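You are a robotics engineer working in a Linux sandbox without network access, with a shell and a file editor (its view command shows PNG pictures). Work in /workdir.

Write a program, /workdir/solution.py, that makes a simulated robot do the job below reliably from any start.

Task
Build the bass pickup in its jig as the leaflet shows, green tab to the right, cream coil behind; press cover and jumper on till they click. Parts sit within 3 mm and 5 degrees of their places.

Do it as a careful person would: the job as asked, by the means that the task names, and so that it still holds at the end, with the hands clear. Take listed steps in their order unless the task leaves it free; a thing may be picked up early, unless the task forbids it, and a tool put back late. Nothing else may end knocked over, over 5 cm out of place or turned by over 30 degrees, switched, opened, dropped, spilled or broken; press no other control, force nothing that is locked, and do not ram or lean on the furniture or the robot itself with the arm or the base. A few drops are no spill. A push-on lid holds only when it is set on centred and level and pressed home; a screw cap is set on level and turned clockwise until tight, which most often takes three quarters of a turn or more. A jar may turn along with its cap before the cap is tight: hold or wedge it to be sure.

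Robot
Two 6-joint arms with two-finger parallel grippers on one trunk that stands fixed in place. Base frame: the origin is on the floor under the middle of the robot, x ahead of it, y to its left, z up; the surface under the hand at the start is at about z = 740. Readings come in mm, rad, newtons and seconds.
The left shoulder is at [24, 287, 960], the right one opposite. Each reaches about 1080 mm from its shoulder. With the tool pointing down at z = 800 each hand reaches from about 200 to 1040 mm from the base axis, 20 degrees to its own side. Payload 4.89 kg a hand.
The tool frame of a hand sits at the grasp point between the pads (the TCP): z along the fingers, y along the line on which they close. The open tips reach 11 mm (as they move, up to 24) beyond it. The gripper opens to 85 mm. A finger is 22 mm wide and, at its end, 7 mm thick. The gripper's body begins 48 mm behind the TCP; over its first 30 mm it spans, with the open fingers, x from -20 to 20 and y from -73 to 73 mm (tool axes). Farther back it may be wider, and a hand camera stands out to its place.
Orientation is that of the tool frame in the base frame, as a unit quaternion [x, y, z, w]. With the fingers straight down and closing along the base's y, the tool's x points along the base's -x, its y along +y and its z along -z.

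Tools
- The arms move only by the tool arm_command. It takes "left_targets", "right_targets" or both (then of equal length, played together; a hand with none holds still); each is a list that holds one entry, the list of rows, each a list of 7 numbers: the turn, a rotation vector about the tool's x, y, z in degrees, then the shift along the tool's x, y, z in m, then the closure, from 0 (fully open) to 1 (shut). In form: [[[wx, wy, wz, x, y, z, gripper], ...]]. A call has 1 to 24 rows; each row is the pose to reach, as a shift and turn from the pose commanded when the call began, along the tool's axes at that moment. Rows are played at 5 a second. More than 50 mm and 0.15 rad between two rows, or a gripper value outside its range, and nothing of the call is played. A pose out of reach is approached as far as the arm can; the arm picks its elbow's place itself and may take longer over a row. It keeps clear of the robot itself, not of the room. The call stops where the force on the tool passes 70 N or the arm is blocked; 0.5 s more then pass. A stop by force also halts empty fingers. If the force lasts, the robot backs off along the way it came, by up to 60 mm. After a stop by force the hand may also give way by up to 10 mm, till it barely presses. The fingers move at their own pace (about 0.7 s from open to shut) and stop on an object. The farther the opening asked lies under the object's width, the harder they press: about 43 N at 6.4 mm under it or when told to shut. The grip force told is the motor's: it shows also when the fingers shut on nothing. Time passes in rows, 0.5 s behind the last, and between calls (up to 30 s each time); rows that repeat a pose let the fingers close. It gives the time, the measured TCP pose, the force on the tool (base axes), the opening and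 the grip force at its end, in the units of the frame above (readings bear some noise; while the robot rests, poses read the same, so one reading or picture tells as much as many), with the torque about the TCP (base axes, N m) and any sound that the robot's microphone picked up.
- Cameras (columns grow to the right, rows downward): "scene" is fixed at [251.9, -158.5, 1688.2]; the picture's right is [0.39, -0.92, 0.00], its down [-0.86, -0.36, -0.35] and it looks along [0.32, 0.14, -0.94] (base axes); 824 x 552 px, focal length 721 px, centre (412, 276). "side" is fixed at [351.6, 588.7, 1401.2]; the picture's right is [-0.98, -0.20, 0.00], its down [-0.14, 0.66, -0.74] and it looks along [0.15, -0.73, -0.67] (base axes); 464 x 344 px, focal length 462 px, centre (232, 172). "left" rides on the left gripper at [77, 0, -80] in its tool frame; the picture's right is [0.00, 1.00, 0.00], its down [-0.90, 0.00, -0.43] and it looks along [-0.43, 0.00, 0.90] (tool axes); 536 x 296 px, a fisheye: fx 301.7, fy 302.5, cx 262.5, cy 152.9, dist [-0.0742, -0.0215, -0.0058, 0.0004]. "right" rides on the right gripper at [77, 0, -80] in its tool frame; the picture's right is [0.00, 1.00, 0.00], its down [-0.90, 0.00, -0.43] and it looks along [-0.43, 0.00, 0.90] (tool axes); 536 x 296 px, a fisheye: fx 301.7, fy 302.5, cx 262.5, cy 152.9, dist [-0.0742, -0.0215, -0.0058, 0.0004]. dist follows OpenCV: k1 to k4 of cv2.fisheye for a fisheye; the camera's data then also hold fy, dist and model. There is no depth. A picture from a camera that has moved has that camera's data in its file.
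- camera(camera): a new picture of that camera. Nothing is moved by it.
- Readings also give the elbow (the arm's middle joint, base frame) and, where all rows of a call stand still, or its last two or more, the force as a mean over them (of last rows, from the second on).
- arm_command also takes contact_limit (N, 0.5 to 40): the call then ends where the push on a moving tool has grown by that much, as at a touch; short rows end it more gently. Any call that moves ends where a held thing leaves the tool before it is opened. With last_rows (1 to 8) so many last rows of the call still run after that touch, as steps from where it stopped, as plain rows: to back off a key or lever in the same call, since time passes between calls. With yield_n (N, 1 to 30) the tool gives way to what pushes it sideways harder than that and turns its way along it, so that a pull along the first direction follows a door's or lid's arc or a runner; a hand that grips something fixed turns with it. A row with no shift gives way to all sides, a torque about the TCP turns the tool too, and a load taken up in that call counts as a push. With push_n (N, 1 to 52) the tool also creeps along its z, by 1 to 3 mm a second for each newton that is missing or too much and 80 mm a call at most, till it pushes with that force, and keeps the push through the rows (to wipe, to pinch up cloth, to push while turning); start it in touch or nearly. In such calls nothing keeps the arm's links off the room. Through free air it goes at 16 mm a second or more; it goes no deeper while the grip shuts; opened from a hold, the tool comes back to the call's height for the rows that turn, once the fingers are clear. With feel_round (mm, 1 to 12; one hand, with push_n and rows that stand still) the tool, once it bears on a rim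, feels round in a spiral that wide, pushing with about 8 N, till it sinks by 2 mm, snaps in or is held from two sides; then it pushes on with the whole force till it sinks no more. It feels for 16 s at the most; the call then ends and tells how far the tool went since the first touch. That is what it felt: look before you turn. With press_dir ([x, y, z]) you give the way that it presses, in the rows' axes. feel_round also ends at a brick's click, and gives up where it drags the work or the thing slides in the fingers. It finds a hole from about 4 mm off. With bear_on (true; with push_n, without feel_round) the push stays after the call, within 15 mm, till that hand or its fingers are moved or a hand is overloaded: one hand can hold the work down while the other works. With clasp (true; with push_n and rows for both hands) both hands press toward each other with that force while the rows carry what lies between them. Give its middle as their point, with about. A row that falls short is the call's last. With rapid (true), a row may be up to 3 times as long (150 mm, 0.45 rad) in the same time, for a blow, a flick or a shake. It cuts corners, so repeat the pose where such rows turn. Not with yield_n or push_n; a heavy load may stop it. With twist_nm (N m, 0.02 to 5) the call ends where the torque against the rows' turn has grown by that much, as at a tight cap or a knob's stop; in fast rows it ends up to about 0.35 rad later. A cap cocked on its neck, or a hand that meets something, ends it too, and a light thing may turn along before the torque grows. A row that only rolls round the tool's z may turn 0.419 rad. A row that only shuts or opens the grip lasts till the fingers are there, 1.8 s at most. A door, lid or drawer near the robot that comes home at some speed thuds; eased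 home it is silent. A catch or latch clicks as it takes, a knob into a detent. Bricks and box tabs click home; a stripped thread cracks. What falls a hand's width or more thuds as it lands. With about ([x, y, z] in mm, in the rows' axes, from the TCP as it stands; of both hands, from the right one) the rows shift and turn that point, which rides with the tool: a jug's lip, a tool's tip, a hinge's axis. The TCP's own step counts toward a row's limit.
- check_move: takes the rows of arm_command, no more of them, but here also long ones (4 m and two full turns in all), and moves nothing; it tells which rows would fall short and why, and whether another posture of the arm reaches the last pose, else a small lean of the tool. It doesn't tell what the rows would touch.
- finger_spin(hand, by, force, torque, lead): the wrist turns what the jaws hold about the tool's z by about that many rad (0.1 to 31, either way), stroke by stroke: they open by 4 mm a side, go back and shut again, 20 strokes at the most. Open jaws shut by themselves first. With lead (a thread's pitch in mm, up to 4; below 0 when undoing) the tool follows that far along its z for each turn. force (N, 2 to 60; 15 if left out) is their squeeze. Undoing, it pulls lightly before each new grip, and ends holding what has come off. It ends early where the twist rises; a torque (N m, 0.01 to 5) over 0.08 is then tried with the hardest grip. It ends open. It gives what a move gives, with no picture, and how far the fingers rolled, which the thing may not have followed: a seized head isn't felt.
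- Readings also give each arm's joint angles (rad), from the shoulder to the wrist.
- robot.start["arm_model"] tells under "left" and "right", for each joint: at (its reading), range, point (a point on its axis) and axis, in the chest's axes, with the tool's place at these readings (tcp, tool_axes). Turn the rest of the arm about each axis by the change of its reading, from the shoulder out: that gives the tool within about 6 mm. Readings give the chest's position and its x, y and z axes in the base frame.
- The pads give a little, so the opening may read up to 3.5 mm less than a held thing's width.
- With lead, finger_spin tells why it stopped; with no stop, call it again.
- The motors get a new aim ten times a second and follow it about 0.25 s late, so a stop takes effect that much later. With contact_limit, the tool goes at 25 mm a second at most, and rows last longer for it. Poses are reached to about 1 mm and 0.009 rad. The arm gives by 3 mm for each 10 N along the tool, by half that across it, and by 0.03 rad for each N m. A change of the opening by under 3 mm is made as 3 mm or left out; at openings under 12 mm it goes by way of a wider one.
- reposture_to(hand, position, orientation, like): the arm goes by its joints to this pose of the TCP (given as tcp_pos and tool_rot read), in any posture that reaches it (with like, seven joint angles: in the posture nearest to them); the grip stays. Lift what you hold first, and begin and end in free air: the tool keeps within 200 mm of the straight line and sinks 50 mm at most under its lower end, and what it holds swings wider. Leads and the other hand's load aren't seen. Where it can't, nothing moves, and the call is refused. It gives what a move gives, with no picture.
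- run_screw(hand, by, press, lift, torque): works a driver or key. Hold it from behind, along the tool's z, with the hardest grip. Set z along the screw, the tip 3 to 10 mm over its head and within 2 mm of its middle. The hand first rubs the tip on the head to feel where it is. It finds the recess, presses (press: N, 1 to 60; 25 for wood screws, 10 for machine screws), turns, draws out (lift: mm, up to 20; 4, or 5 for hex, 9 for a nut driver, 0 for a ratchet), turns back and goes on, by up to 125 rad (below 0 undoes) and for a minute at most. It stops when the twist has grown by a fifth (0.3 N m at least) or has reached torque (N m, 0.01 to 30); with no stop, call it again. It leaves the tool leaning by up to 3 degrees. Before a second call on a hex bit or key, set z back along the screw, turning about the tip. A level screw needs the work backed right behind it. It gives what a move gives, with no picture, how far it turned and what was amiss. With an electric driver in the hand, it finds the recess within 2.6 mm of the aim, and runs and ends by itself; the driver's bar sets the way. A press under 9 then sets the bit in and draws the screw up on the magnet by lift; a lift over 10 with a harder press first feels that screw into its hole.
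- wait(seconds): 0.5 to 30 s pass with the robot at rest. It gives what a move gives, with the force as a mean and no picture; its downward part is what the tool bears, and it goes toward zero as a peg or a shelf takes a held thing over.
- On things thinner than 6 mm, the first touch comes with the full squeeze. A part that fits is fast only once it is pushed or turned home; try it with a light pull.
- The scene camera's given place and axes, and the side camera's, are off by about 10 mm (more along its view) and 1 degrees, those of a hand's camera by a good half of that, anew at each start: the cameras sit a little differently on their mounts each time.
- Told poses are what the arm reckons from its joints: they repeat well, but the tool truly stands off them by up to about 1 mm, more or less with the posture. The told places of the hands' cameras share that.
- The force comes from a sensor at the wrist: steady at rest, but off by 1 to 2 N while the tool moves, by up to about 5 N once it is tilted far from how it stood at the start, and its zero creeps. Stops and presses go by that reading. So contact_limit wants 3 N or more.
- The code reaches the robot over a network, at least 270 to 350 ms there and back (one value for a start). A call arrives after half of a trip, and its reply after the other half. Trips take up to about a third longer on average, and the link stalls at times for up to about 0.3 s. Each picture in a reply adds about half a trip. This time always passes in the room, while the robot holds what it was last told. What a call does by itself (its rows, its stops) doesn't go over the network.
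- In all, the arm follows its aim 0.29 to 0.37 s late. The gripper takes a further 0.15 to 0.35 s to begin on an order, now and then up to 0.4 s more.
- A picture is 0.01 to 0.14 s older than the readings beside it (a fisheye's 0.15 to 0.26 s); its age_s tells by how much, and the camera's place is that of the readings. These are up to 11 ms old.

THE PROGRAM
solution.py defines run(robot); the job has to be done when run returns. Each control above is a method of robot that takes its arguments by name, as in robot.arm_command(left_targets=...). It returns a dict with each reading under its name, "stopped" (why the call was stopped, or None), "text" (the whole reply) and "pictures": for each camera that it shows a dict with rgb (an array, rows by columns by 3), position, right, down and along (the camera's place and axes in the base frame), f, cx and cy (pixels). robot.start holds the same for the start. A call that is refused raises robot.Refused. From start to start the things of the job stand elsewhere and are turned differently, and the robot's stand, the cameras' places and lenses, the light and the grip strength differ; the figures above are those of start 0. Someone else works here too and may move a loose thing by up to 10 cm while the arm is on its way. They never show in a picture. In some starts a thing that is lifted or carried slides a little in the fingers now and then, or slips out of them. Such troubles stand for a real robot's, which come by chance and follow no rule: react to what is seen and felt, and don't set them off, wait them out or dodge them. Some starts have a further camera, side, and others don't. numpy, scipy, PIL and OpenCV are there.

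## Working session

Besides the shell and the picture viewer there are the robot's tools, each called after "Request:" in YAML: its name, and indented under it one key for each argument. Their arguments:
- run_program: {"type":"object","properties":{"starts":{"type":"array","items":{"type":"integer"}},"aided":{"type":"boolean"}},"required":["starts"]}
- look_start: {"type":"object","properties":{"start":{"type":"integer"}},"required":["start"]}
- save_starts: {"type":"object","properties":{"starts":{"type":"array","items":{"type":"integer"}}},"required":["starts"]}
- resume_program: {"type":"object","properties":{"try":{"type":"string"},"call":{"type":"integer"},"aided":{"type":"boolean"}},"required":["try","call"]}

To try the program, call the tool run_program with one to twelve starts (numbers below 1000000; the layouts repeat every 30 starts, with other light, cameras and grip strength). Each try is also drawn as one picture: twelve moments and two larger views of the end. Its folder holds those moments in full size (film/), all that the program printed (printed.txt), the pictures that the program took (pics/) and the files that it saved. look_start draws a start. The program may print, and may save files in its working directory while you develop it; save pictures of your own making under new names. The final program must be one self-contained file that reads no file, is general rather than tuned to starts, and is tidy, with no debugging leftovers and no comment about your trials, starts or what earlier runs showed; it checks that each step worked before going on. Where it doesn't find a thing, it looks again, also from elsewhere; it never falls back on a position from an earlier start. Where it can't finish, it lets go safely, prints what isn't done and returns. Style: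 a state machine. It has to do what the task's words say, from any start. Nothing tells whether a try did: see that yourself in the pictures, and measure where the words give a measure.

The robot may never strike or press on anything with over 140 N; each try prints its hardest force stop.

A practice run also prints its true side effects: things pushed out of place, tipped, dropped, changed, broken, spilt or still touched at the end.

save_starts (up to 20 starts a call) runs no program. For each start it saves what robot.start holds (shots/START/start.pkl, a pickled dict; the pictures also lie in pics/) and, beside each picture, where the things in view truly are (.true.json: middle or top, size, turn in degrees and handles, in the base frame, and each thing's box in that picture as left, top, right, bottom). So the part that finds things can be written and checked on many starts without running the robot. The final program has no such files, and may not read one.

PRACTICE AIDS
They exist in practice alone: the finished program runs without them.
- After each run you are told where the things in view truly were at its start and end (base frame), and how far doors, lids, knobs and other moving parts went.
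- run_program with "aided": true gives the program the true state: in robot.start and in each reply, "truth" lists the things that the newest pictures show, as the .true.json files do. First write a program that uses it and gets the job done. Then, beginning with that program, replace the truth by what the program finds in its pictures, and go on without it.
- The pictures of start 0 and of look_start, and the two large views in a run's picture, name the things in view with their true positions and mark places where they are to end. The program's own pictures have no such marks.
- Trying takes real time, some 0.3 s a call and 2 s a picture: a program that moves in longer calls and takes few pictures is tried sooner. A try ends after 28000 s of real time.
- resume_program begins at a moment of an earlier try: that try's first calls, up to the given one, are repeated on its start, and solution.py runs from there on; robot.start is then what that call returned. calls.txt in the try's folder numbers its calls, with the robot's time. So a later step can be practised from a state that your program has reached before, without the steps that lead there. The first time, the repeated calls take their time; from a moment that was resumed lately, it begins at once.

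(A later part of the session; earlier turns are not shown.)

View /workdir/v/a.png

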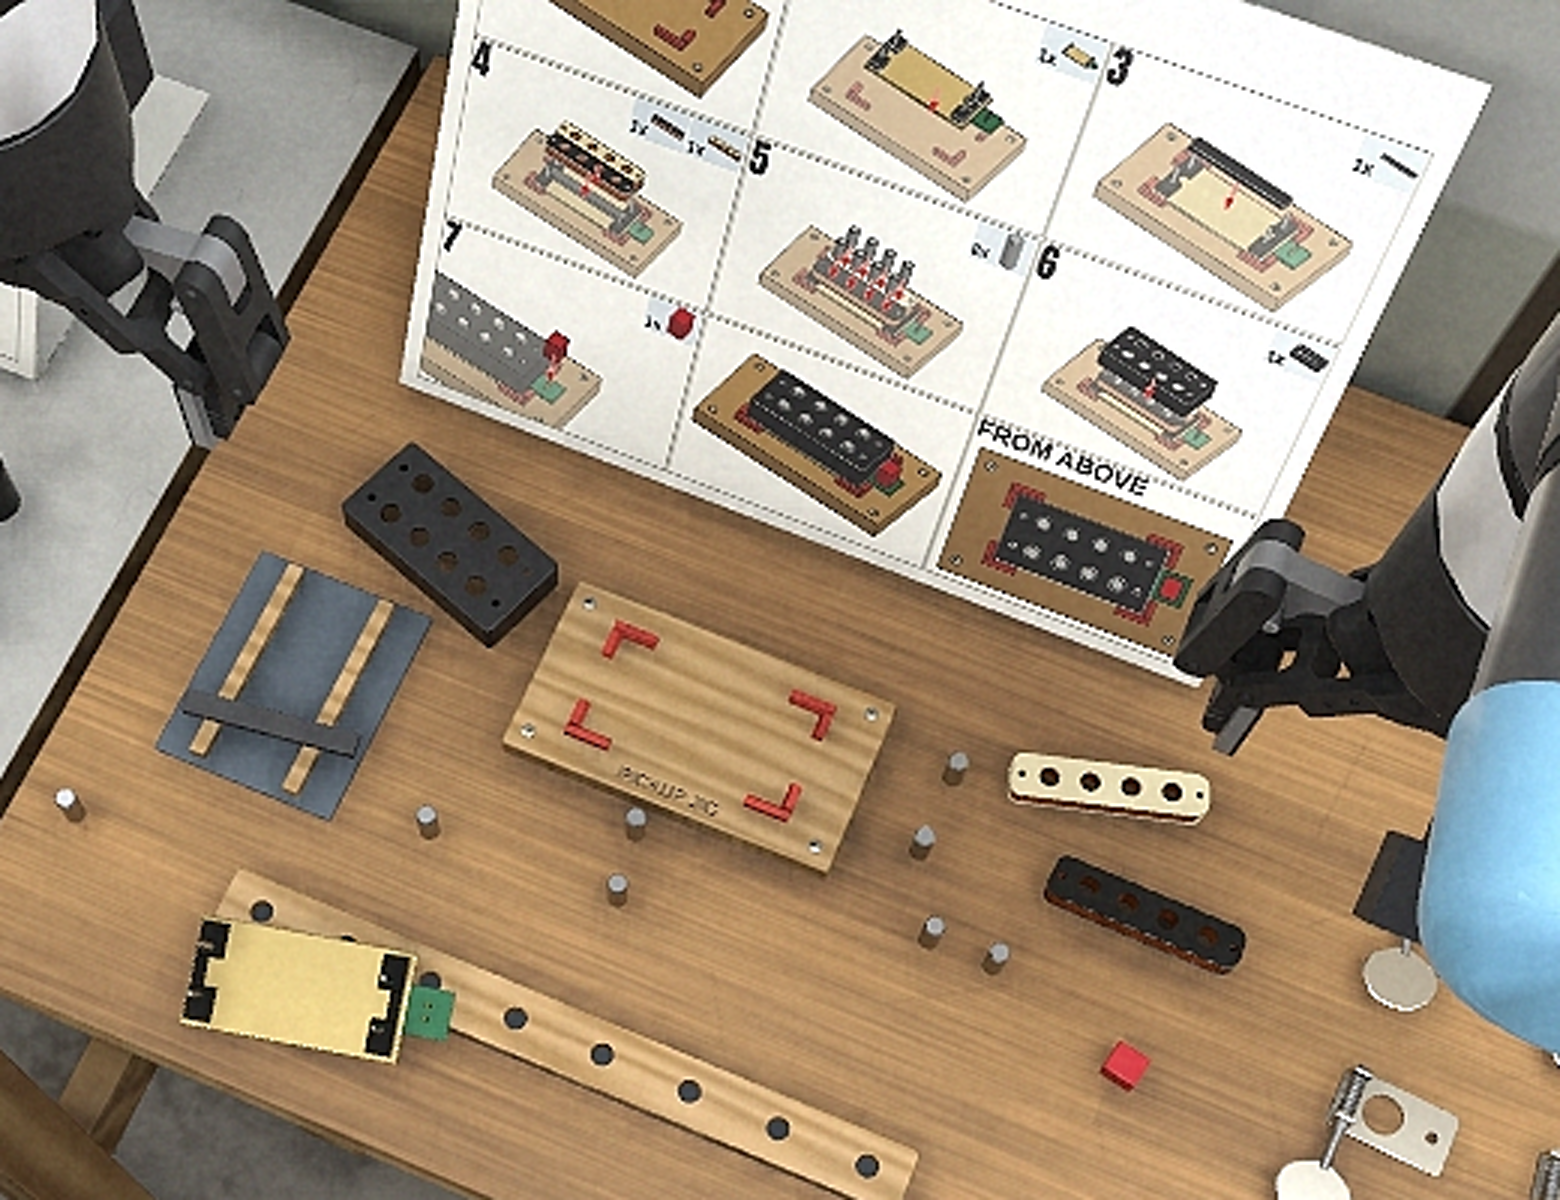

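View /workdir/v/m0.png

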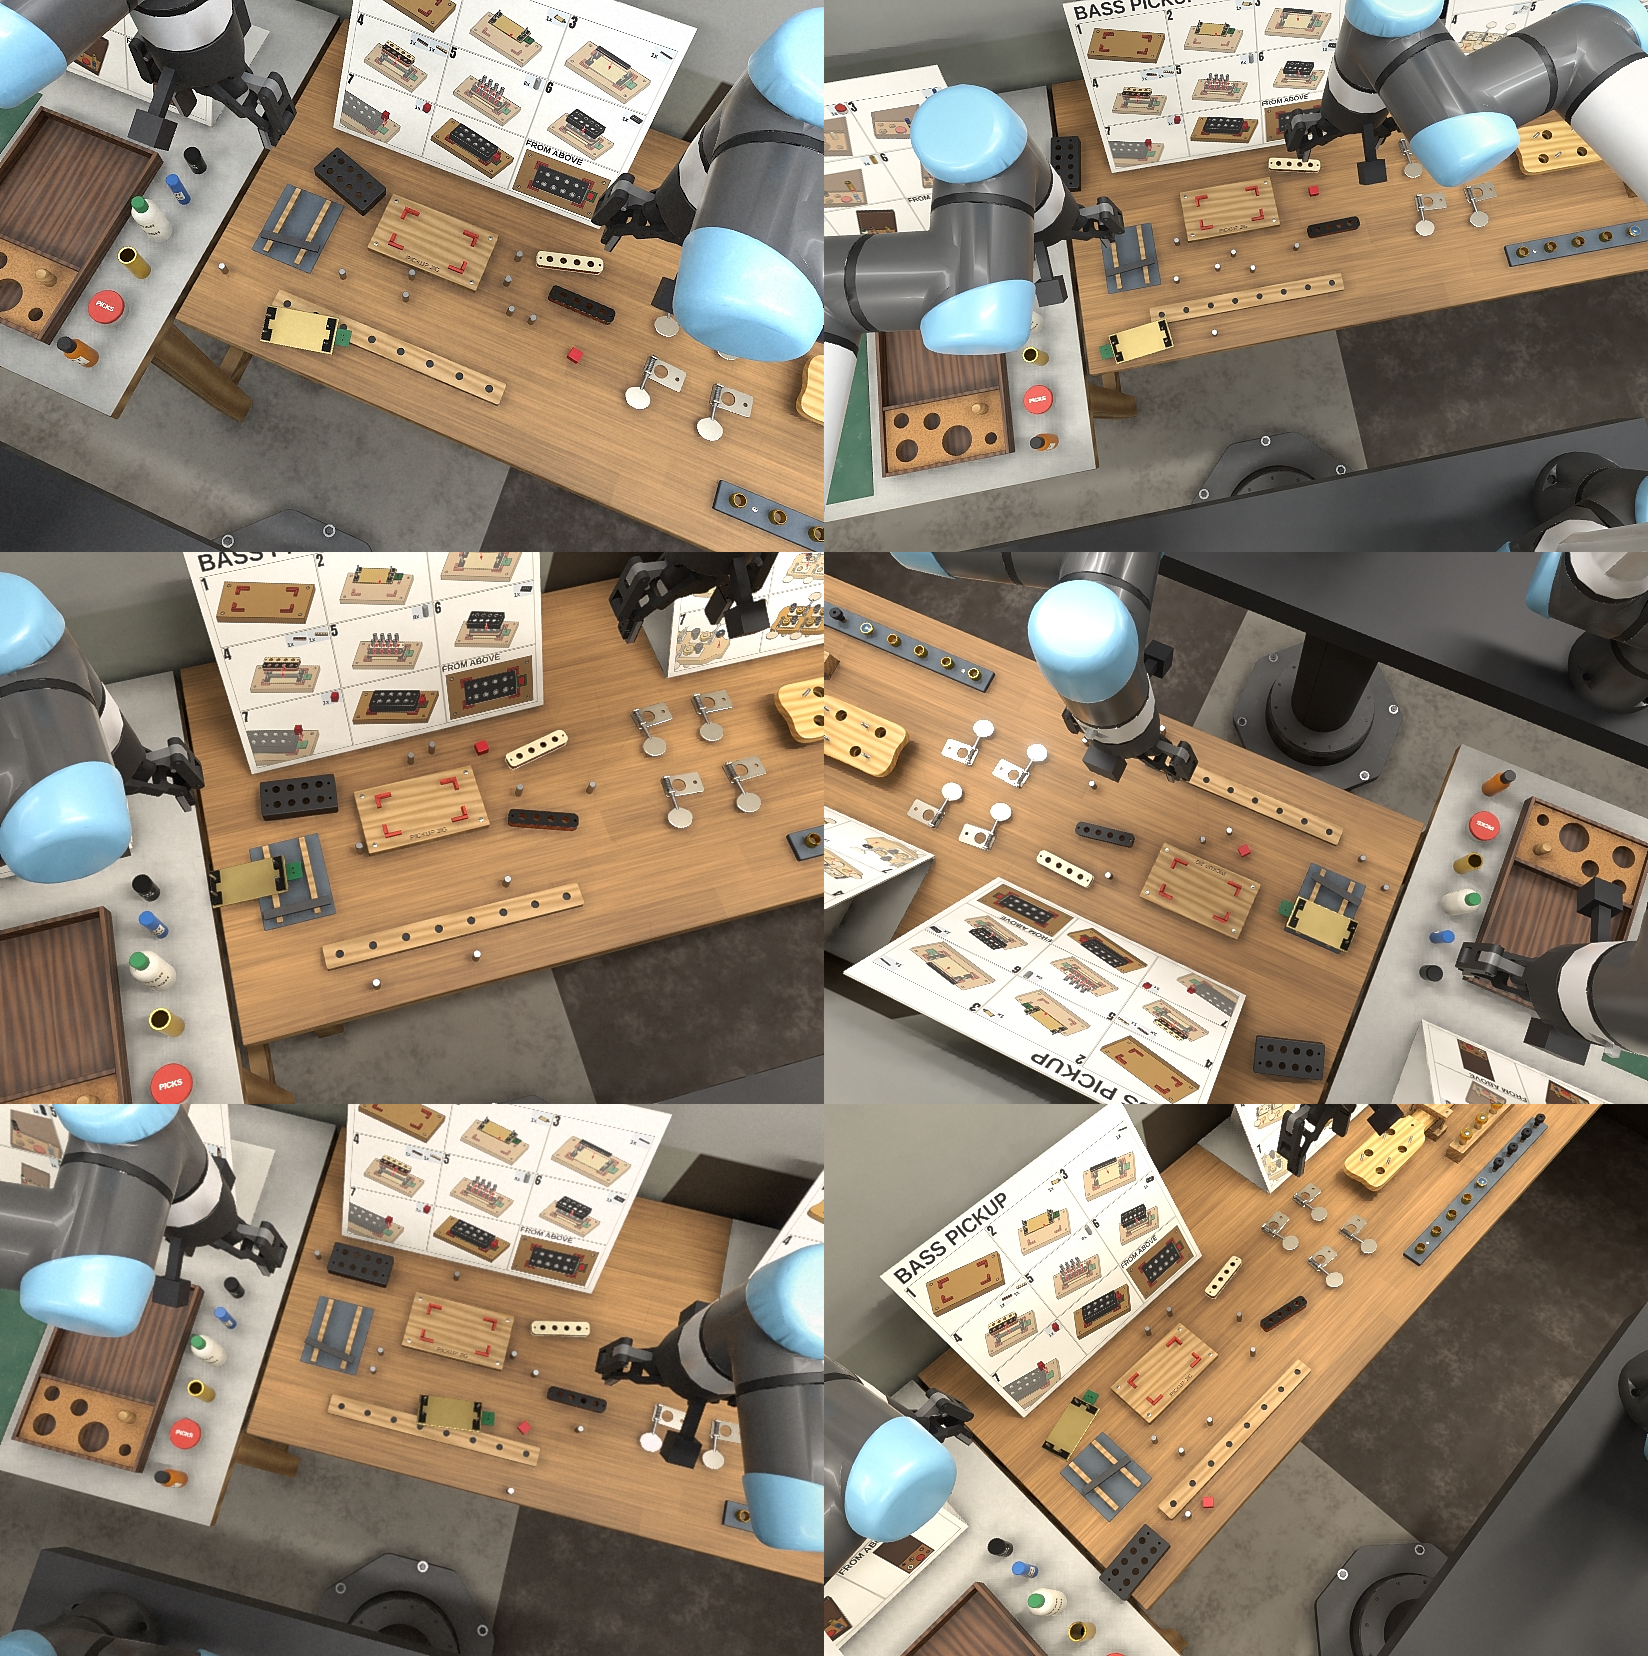

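View /workdir/v/m6.png

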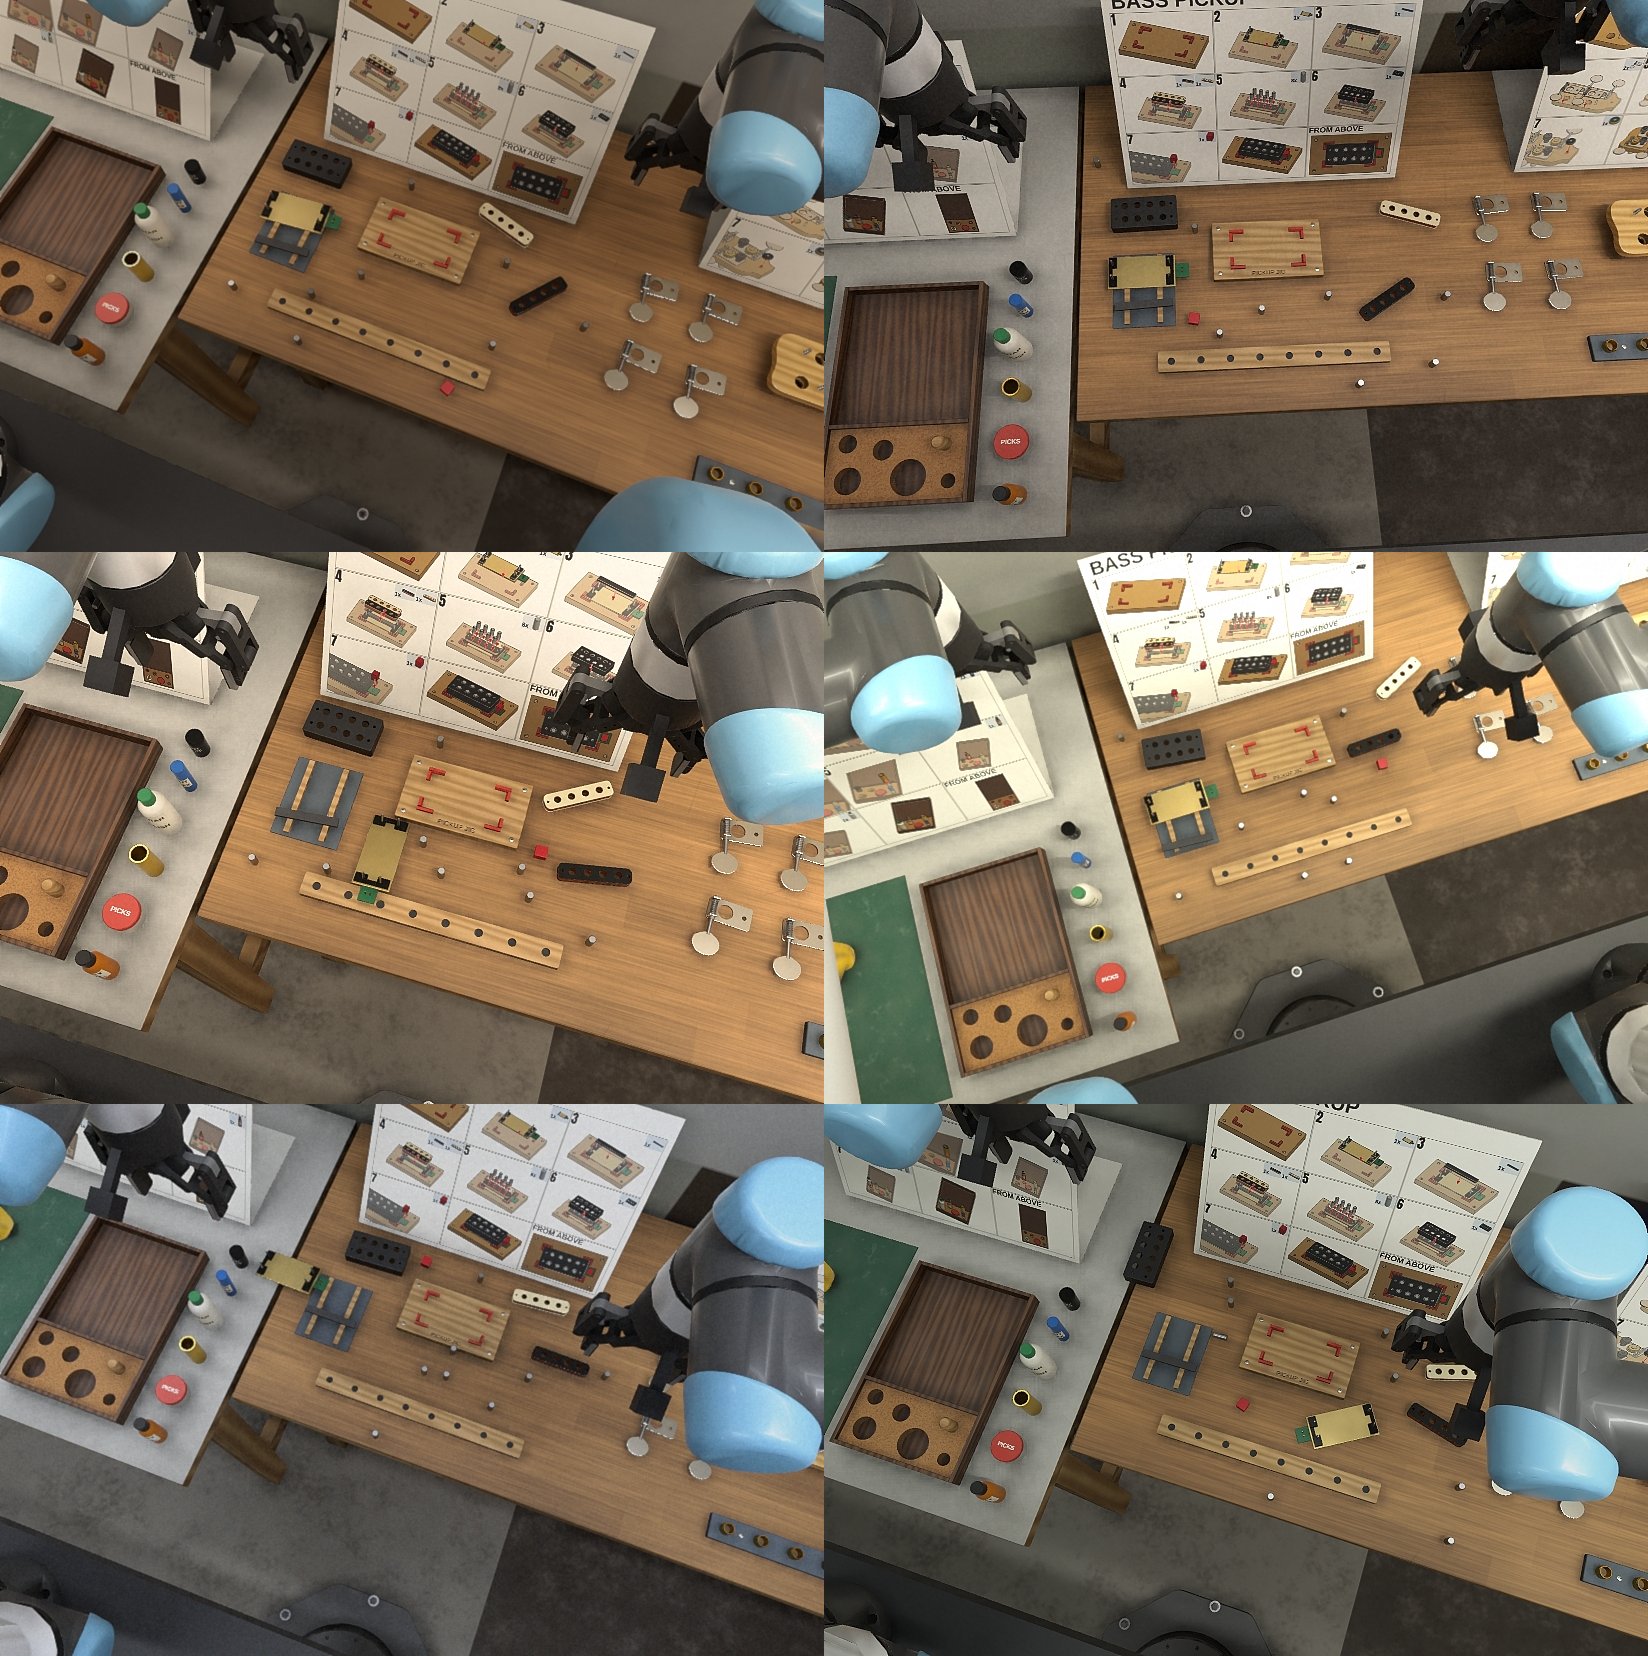

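View /workdir/v/m12.png

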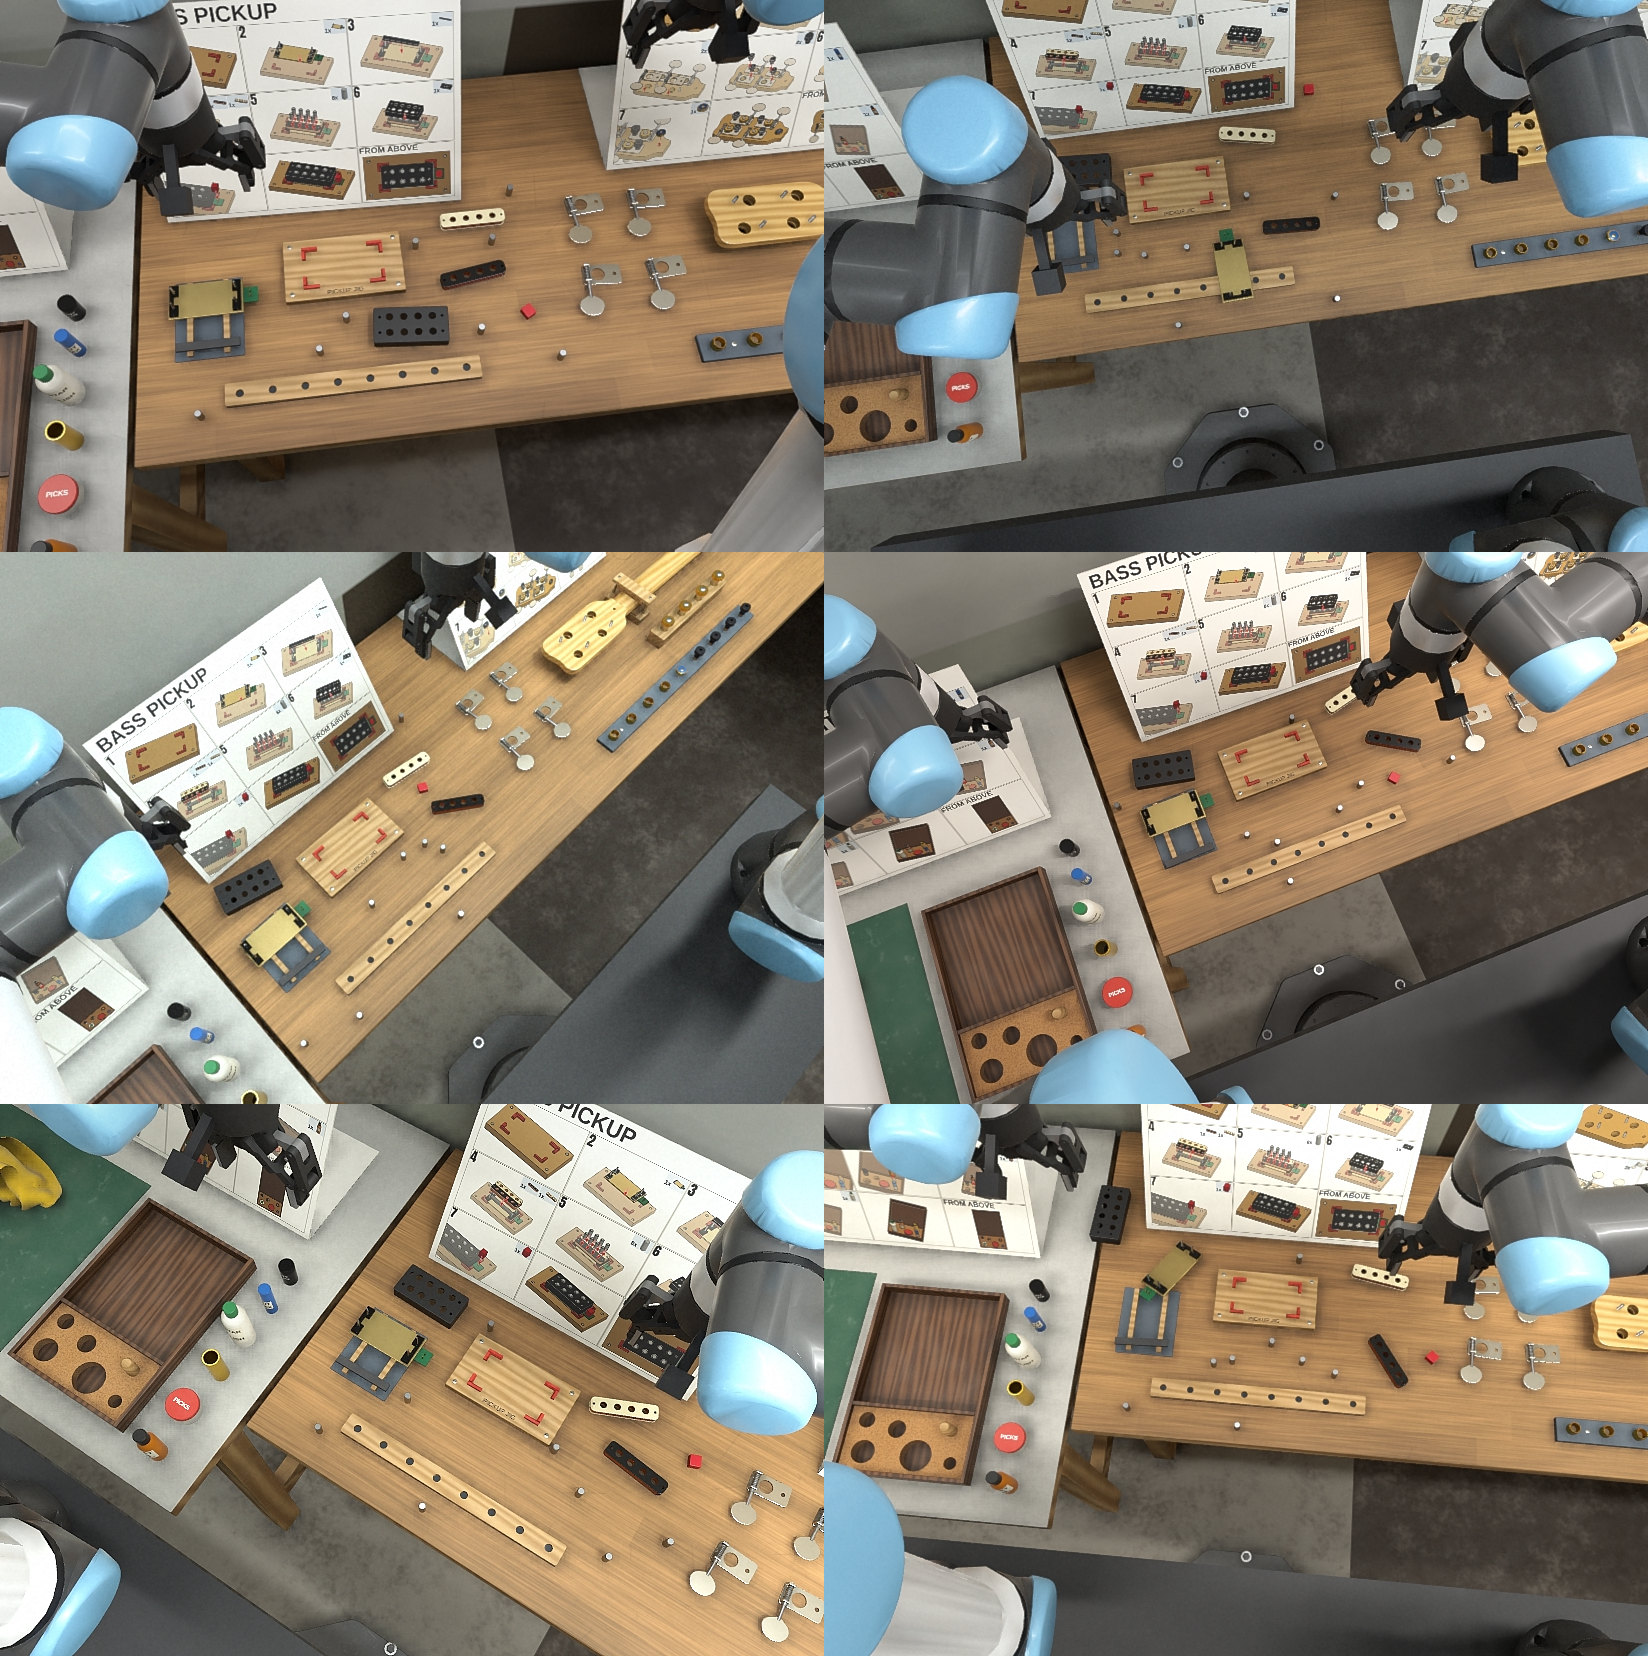

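```bash
cd /workdir; cat > tl.py <<'E'
import json,glob,pickle
def things(s):
    out={}
    for f in glob.glob(f'shots/{s}/pics/*.true.json'):
        for t in json.load(open(f))['things']:
            out[(t['name'],tuple(t['centre']))]=t
    return list(out.values())
if __name__=='__main__':
  for s in range(30):
    T=things(s)
    print('---',s)
    for n in ['brass base plate','bar magnet','cream wound coil','black wound coil','black pickup cover','red jumper']:
        for t in T:
            if t['name']==n: print('  ',n[:12],[int(x) for x in t['centre']],t['yaw'],t['tilt'],t['foot_top_z'],end='|')
    print()
    print('   poles',[(int(t['centre'][0]),int(t['centre'][1]),int(t['centre'][2]),t['tilt']) if t['tilt'] or t['centre'][2]!=751 else (int(t['centre'][0]),int(t['centre'][1])) for t in T if 'pole' in t['name']])
E
python3 tl.py
```

```text
--- 0
   brass base p [445, 66, 761] -78.0 14 [740.0, 782.0]|   bar magnet [555, 143, 753] -83.0 0 [751.0, 756.0]|   cream wound  [683, -227, 746] -74.0 0 [740.0, 752.0]|   black wound  [630, -262, 746] -91.0 0 [740.0, 752.0]|   black pickup [675, 107, 750] -110.0 0 [740.0, 760.0]|   red jumper [559, -277, 746] -102.0 90 [740.0, 752.0]|
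   poles [(482, 210), (577, -32), (582, -176), (661, -158), (582, -207), (540, 56), (621, -157), (544, -37)]
--- 1
   brass base p [431, 208, 758] 96.0 12 [740.0, 777.0]|   bar magnet [562, 196, 753] -84.0 0 [751.0, 756.0]|   cream wound  [696, -120, 746] -104.0 0 [740.0, 752.0]|   black wound  [569, -163, 746] -89.0 0 [740.0, 752.0]|   black pickup [773, 282, 750] 173.0 0 [740.0, 760.0]|   red jumper [642, -144, 746] -89.0 90 [740.0, 752.0]|
   poles [(592, 111), (553, 18), (545, -91), (534, 50), (520, -9), (525, 122), (658, -274), (423, 75)]
--- 2
   brass base p [542, 291, 761] -94.0 9 [739.0, 783.0]|   bar magnet [491, 246, 753] -90.0 0 [751.0, 756.0]|   cream wound  [634, -119, 746] -77.0 0 [740.0, 752.0]|   black wound  [531, -93, 746] -109.0 0 [740.0, 752.0]|   black pickup [642, 213, 750] -97.0 0 [740.0, 760.0]|   red jumper [655, -45, 746] -83.0 90 [740.0, 752.0]|
   poles [(376, 45), (373, 172), (670, 22), (661, 54), (558, -169), (459, -19), (578, -75), (550, 152)]
--- 3
   brass base p [608, 141, 763] -90.0 0 [751.0, 776.0]|   bar magnet [550, 150, 753] -98.0 0 [751.0, 756.0]|   cream wound  [687, -246, 746] -93.0 0 [740.0, 752.0]|   black wound  [614, -213, 746] -80.0 0 [740.0, 752.0]|   black pickup [805, 177, 750] -73.0 0 [740.0, 760.0]|   red jumper [551, -3, 746] 140.0 90 [740.0, 752.0]|
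   poles [(490, -305), (670, -177), (533, -36), (551, -264), (562, -68), (518, 218), (423, -201), (490, 169)]
--- 4
   brass base p [507, 31, 759] -83.0 13 [739.0, 778.0]|   bar magnet [553, 249, 753] -100.0 0 [751.0, 756.0]|   cream wound  [681, -97, 746] 103.0 0 [740.0, 752.0]|   black wound  [574, -146, 746] -91.0 0 [740.0, 752.0]|   black pickup [703, 240, 750] -91.0 0 [740.0, 760.0]|   red jumper [510, -76, 746] -33.0 90 [740.0, 752.0]|
   poles [(539, 174), (528, -158), (702, 312), (410, -75), (618, -34), (571, 171), (724, 84), (597, -73)]
--- 5
   brass base p [734, 221, 752] -75.0 0 [740.0, 765.0]|   bar magnet [628, 245, 753] -99.0 0 [751.0, 756.0]|   cream wound  [738, -142, 746] -82.0 0 [740.0, 752.0]|   black wound  [611, -158, 746] -102.0 0 [740.0, 752.0]|   black pickup [503, 305, 750] 93.0 0 [740.0, 760.0]|   red jumper [484, 170, 746] -135.0 90 [740.0, 752.0]|
   poles [(600, -65), (614, 155), (759, 26), (492, 204), (758, -25), (662, -99), (569, 74), (568, 140)]
--- 6
   brass base p [560, 191, 763] -85.0 0 [751.0, 776.0]|   bar magnet [499, 196, 753] -86.0 0 [751.0, 756.0]|   cream wound  [659, -102, 746] 72.0 0 [740.0, 752.0]|   black wound  [566, -183, 746] 140.0 0 [740.0, 752.0]|   black pickup [650, 208, 750] -90.0 0 [740.0, 760.0]|   red jumper [391, -108, 746] 160.0 90 [740.0, 752.0]|
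   poles [(597, -124), (669, 55), (501, 68), (544, -258), (447, 123), (470, -146), (416, 235), (376, 111)]
--- 7
   brass base p [557, 138, 763] -90.0 0 [751.0, 776.0]|   bar magnet [506, 145, 753] -87.0 0 [751.0, 756.0]|   cream wound  [634, -264, 746] 71.0 0 [740.0, 752.0]|   black wound  [500, -213, 746] -58.0 0 [740.0, 752.0]|   black pickup [652, 144, 750] -89.0 0 [740.0, 760.0]|   red jumper [483, 73, 746] 170.0 90 [740.0, 752.0]|
   poles [(743, 217), (400, -265), (490, -26), (458, 37), (624, 67), (508, -124), (376, -157), (499, -298)]
--- 8
   brass base p [478, 143, 759] -179.0 6 [740.0, 777.0]|   bar magnet [504, 249, 753] -85.0 0 [751.0, 756.0]|   cream wound  [635, -81, 746] 120.0 0 [740.0, 752.0]|   black wound  [535, -124, 746] -79.0 0 [740.0, 752.0]|   black pickup [643, 246, 750] -93.0 0 [740.0, 760.0]|   red jumper [545, -53, 746] 92.0 90 [740.0, 752.0]|
   poles [(659, 114), (482, -52), (481, 62), (431, 296), (446, 202), (515, 95), (515, -34), (450, -136)]
--- 9
   brass base p [557, 138, 763] -90.0 0 [751.0, 776.0]|   bar magnet [488, 150, 753] -94.0 0 [751.0, 756.0]|   cream wound  [652, -273, 746] 116.0 0 [740.0, 752.0]|   black wound  [557, -196, 746] -88.0 0 [740.0, 752.0]|   black pickup [645, 127, 750] -97.0 0 [740.0, 760.0]|   red jumper [518, -195, 746] 176.0 90 [740.0, 752.0]|
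   poles [(483, -97), (380, -12), (692, 205), (508, -54), (409, 187), (380, -87), (487, 59), (621, -162)]
--- 10
   brass base p [670, 283, 758] -93.0 5 [740.0, 776.0]|   bar magnet [619, 195, 753] -91.0 0 [751.0, 756.0]|   cream wound  [765, -113, 746] -85.0 0 [740.0, 752.0]|   black wound  [677, -172, 746] -91.0 0 [740.0, 752.0]|   black pickup [753, 166, 750] 92.0 0 [740.0, 760.0]|   red jumper [768, 86, 746] -5.0 90 [740.0, 752.0]|
   poles [(568, -91), (632, -132), (634, -7), (769, -8), (586, 24), (465, 59), (590, -11), (678, -245)]
--- 11
   brass base p [547, -122, 752] 121.0 0 [740.0, 765.0]|   bar magnet [566, 143, 753] -90.0 0 [751.0, 756.0]|   cream wound  [680, -271, 746] -74.0 0 [740.0, 752.0]|   black wound  [594, -262, 746] -106.0 0 [740.0, 752.0]|   black pickup [724, 236, 750] 1.0 0 [740.0, 760.0]|   red jumper [537, 18, 746] 162.0 90 [740.0, 752.0]|
   poles [(419, -62), (629, 85, 745, 90), (716, 97), (707, -153), (437, -315), (684, 85), (643, -184), (515, -312)]
--- 12
   brass base p [557, 188, 763] -90.0 0 [751.0, 776.0]|   bar magnet [491, 196, 753] -90.0 0 [751.0, 756.0]|   cream wound  [640, -179, 746] -90.0 0 [740.0, 752.0]|   black wound  [553, -167, 746] -82.0 0 [740.0, 752.0]|   black pickup [486, -72, 750] -95.0 0 [740.0, 760.0]|   red jumper [490, -232, 746] -151.0 90 [740.0, 752.0]|
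   poles [(422, -263), (398, 208), (470, -164), (508, 13), (601, -201), (607, -93), (466, 51), (678, -239)]
--- 13
   brass base p [503, -11, 761] 2.0 8 [740.0, 782.0]|   bar magnet [541, 246, 753] -90.0 0 [751.0, 756.0]|   cream wound  [711, -66, 746] 78.0 0 [740.0, 752.0]|   black wound  [551, -115, 746] -93.0 0 [740.0, 752.0]|   black pickup [686, 212, 750] -94.0 0 [740.0, 760.0]|   red jumper [776, -179, 746] -93.0 90 [740.0, 752.0]|
   poles [(417, 85), (535, 124), (423, -167), (577, 164), (538, 56), (589, -191), (608, -50), (544, 166)]
--- 14
   brass base p [557, 188, 763] -90.0 0 [751.0, 776.0]|   bar magnet [489, 196, 753] -92.0 0 [751.0, 756.0]|   cream wound  [625, -160, 746] -98.0 0 [740.0, 752.0]|   black wound  [515, -176, 746] -124.0 0 [740.0, 752.0]|   black pickup [647, 177, 750] 76.0 0 [740.0, 760.0]|   red jumper [579, -155, 746] 64.0 90 [740.0, 752.0]|
   poles [(501, -82), (486, 53), (373, -37), (473, -97), (398, 269), (706, -225), (371, 183), (509, -41)]
--- 15
   brass base p [557, 188, 763] -90.0 0 [751.0, 776.0]|   bar magnet [481, 196, 753] -88.0 0 [751.0, 756.0]|   cream wound  [646, -158, 746] -76.0 0 [740.0, 752.0]|   black wound  [541, -194, 746] 58.0 0 [740.0, 752.0]|   black pickup [634, 186, 750] -102.0 0 [740.0, 760.0]|   red jumper [481, -168, 746] 39.0 90 [740.0, 752.0]|
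   poles [(478, 97), (464, -60), (449, 56), (602, 279), (640, -48), (382, 60), (475, -268), (490, -110)]
--- 16
   brass base p [557, 188, 763] -90.0 0 [751.0, 776.0]|   bar magnet [491, 196, 753] -90.0 0 [751.0, 756.0]|   cream wound  [641, -132, 746] 114.0 0 [740.0, 752.0]|   black wound  [576, -184, 746] -99.0 0 [740.0, 752.0]|   black pickup [644, 181, 750] 88.0 0 [740.0, 760.0]|   red jumper [626, -245, 746] 21.0 90 [740.0, 752.0]|
   poles [(378, 26), (505, -136), (649, 84), (540, -81), (450, -205), (392, 201), (494, 124), (509, -262)]
--- 17
   brass base p [620, 175, 759] 146.0 10 [740.0, 778.0]|   bar magnet [492, 200, 753] -88.0 0 [751.0, 756.0]|   cream wound  [643, -174, 746] -101.0 0 [740.0, 752.0]|   black wound  [498, -190, 746] -147.0 0 [740.0, 752.0]|   black pickup [717, 283, 750] 176.0 0 [740.0, 760.0]|   red jumper [510, -259, 746] 50.0 90 [740.0, 752.0]|
   poles [(467, -106), (468, 83), (370, 38), (510, -5), (385, 209), (483, -55), (475, 55), (662, -39)]
--- 18
   brass base p [591, 311, 763] 92.0 0 [751.0, 776.0]|   bar magnet [537, 300, 753] -91.0 0 [751.0, 756.0]|   cream wound  [687, -90, 746] -86.0 0 [740.0, 752.0]|   black wound  [601, -92, 746] -112.0 0 [740.0, 752.0]|   black pickup [690, 306, 750] -91.0 0 [740.0, 760.0]|   red jumper [558, 150, 746] -155.0 90 [740.0, 752.0]|
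   poles [(549, 2), (451, 26), (426, 348), (619, -24), (562, 44), (514, 110), (425, 201), (514, 185)]
--- 19
   brass base p [403, -16, 763] 131.0 0 [751.0, 776.0]|   bar magnet [532, 249, 753] -88.0 0 [751.0, 756.0]|   cream wound  [655, -83, 746] -105.0 0 [740.0, 752.0]|   black wound  [593, -89, 746] -92.0 0 [740.0, 752.0]|   black pickup [636, 211, 750] -90.0 0 [740.0, 760.0]|   red jumper [497, -53, 746] -66.0 90 [740.0, 752.0]|
   poles [(516, 132, 745, 90), (450, -170), (523, -111), (374, 267), (533, 105), (528, 51), (518, 177), (421, -203)]
--- 20
   brass base p [491, 8, 752] 66.0 0 [740.0, 765.0]|   bar magnet [531, 244, 753] -86.0 0 [751.0, 756.0]|   cream wound  [534, -145, 746] -95.0 0 [740.0, 752.0]|   black wound  [593, -122, 746] -73.0 0 [740.0, 752.0]|   black pickup [649, 265, 750] -99.0 0 [740.0, 760.0]|   red jumper [654, 35, 746] 100.0 90 [740.0, 752.0]|
   poles [(427, 289), (492, 112), (550, 166), (523, 168), (377, -54), (454, 278), (670, -34), (732, -176)]
--- 21
   brass base p [557, 188, 763] -90.0 0 [751.0, 776.0]|   bar magnet [491, 196, 753] -90.0 0 [751.0, 756.0]|   cream wound  [633, -177, 746] -98.0 0 [740.0, 752.0]|   black wound  [547, -195, 746] -85.0 0 [740.0, 752.0]|   black pickup [422, 247, 750] 1.0 0 [740.0, 760.0]|   red jumper [384, -241, 746] -158.0 90 [740.0, 752.0]|
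   poles [(508, 76), (373, -199), (420, -263), (590, -110), (468, -12), (359, -32), (638, 122), (595, -198)]
--- 22
   brass base p [607, 138, 763] -90.0 0 [751.0, 776.0]|   bar magnet [543, 146, 753] -80.0 0 [751.0, 756.0]|   cream wound  [687, -252, 746] -75.0 0 [740.0, 752.0]|   black wound  [608, -232, 746] -106.0 0 [740.0, 752.0]|   black pickup [694, 173, 750] -90.0 0 [740.0, 760.0]|   red jumper [574, -306, 746] 109.0 90 [740.0, 752.0]|
   poles [(513, 56), (527, -25), (559, -32), (536, 1), (622, -149), (545, -228), (541, -92), (419, -76)]
--- 23
   brass base p [593, 171, 763] 87.0 0 [751.0, 776.0]|   bar magnet [541, 146, 753] -90.0 0 [751.0, 756.0]|   cream wound  [695, -229, 746] -95.0 0 [740.0, 752.0]|   black wound  [595, -216, 746] -114.0 0 [740.0, 752.0]|   black pickup [689, 172, 750] 98.0 0 [740.0, 760.0]|   red jumper [684, 87, 746] 177.0 90 [740.0, 752.0]|
   poles [(473, 212), (543, -97), (715, -75), (512, -174), (537, 70), (498, 61), (521, -304), (558, -8)]
--- 24
   brass base p [610, 190, 763] -93.0 0 [751.0, 776.0]|   bar magnet [549, 197, 753] -102.0 0 [751.0, 756.0]|   cream wound  [669, -173, 746] -89.0 0 [740.0, 752.0]|   black wound  [548, -181, 746] -90.0 0 [740.0, 752.0]|   black pickup [698, 231, 750] 88.0 0 [740.0, 760.0]|   red jumper [548, 41, 746] -23.0 90 [740.0, 752.0]|
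   poles [(545, 112), (528, -70), (565, 10, 745, 90), (643, 274), (505, 183, 745, 90), (460, 257), (602, -131), (718, -70)]
--- 25
   brass base p [494, 148, 760] -87.0 8 [740.0, 781.0]|   bar magnet [589, 142, 753] -88.0 0 [751.0, 756.0]|   cream wound  [704, -226, 746] -106.0 0 [740.0, 752.0]|   black wound  [589, -200, 746] 110.0 0 [740.0, 752.0]|   black pickup [698, 158, 750] -99.0 0 [740.0, 760.0]|   red jumper [709, -65, 746] -96.0 90 [740.0, 752.0]|
   poles [(708, 54), (592, 66), (627, 161, 755, 0), (722, -109), (468, -274), (726, 81), (630, -129), (505, -142)]
--- 26
   brass base p [498, -83, 752] 127.0 0 [740.0, 765.0]|   bar magnet [485, 192, 753] -90.0 0 [751.0, 756.0]|   cream wound  [627, -144, 746] 104.0 0 [740.0, 752.0]|   black wound  [545, -215, 746] -89.0 0 [740.0, 752.0]|   black pickup [637, 225, 750] 101.0 0 [740.0, 760.0]|   red jumper [449, 0, 746] -94.0 90 [740.0, 752.0]|
   poles [(373, 109), (468, 105), (580, 135), (386, -117, 745, 90), (490, 46), (505, 118), (626, 134), (501, -195)]
--- 27
   brass base p [552, 194, 763] -89.0 0 [751.0, 776.0]|   bar magnet [491, 196, 753] -90.0 0 [751.0, 756.0]|   cream wound  [664, -189, 746] -81.0 0 [740.0, 752.0]|   black wound  [596, -152, 746] -88.0 0 [740.0, 752.0]|   black pickup [640, 201, 750] -94.0 0 [740.0, 760.0]|   red jumper [440, -214, 746] -63.0 90 [740.0, 752.0]|
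   poles [(570, -96, 745, 90), (659, -112), (475, -45), (506, -155), (352, -103), (518, -94), (379, -74), (554, -120)]
--- 28
   brass base p [528, -71, 752] 92.0 0 [740.0, 765.0]|   bar magnet [536, 144, 753] -88.0 0 [751.0, 756.0]|   cream wound  [709, -264, 746] -92.0 0 [740.0, 752.0]|   black wound  [610, -224, 746] -87.0 0 [740.0, 752.0]|   black pickup [695, 141, 750] -83.0 0 [740.0, 760.0]|   red jumper [711, 34, 746] 66.0 90 [740.0, 752.0]|
   poles [(425, -78), (556, 26), (584, -15), (648, -214), (482, -231), (638, 191, 755, 0), (424, 162), (555, -288)]
--- 29
   brass base p [555, 348, 760] 91.0 8 [740.0, 780.0]|   bar magnet [486, 295, 753] -97.0 0 [751.0, 756.0]|   cream wound  [623, -110, 746] -98.0 0 [740.0, 752.0]|   black wound  [472, -65, 746] -121.0 0 [740.0, 752.0]|   black pickup [644, 272, 750] -91.0 0 [740.0, 760.0]|   red jumper [553, -3, 746] 129.0 90 [740.0, 752.0]|
   poles [(569, 222), (553, -78), (486, 89), (447, 76), (391, 182), (504, -164), (664, 106), (443, 196)]
```

Request:
look_start:
  start: 24

```text
clock: 0.0
left_tcp_pos: [636.1, 318.4, 1082.0]
left_tool_rot: [0.0, 1.0, 0.0, 0.001]
left_ft_force: [0.0, 0.0, 0.0]
left_moment: [0.0, 0.0, 0.0]
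left_gripper_width: 85.1
left_grip_force: 0.1
left_joint angles: [-0.056, 0.192, 0.0, 1.517, 1.709, 1.569, -0.056]
left_elbow: [141.0, 417.9, 1376.9]
right_tcp_pos: [552.1, -95.9, 1003.2]
right_tool_rot: [0.0, 1.0, 0.0, 0.0]
right_ft_force: [0.0, 0.0, 0.0]
right_moment: [0.0, 0.0, 0.0]
right_gripper_width: 85.1
right_grip_force: 0.1
right_joint angles: [0.353, 0.244, 0.0, 1.656, 1.901, 1.571, 0.353]
right_elbow: [154.2, -378.0, 1372.0]
chest position: [0.1, -0.0, 960.2]
chest axes: [[1.0, 0.0, 0.0], [0.0, 1.0, 0.0], [0.0, 0.0, 1.0]]
pictures: runs/003_start24/pics/000_scene.png, runs/003_start24/pics/000_right.png, runs/003_start24/pics/000_left.png, runs/003_start24/pics/000_side.png
```

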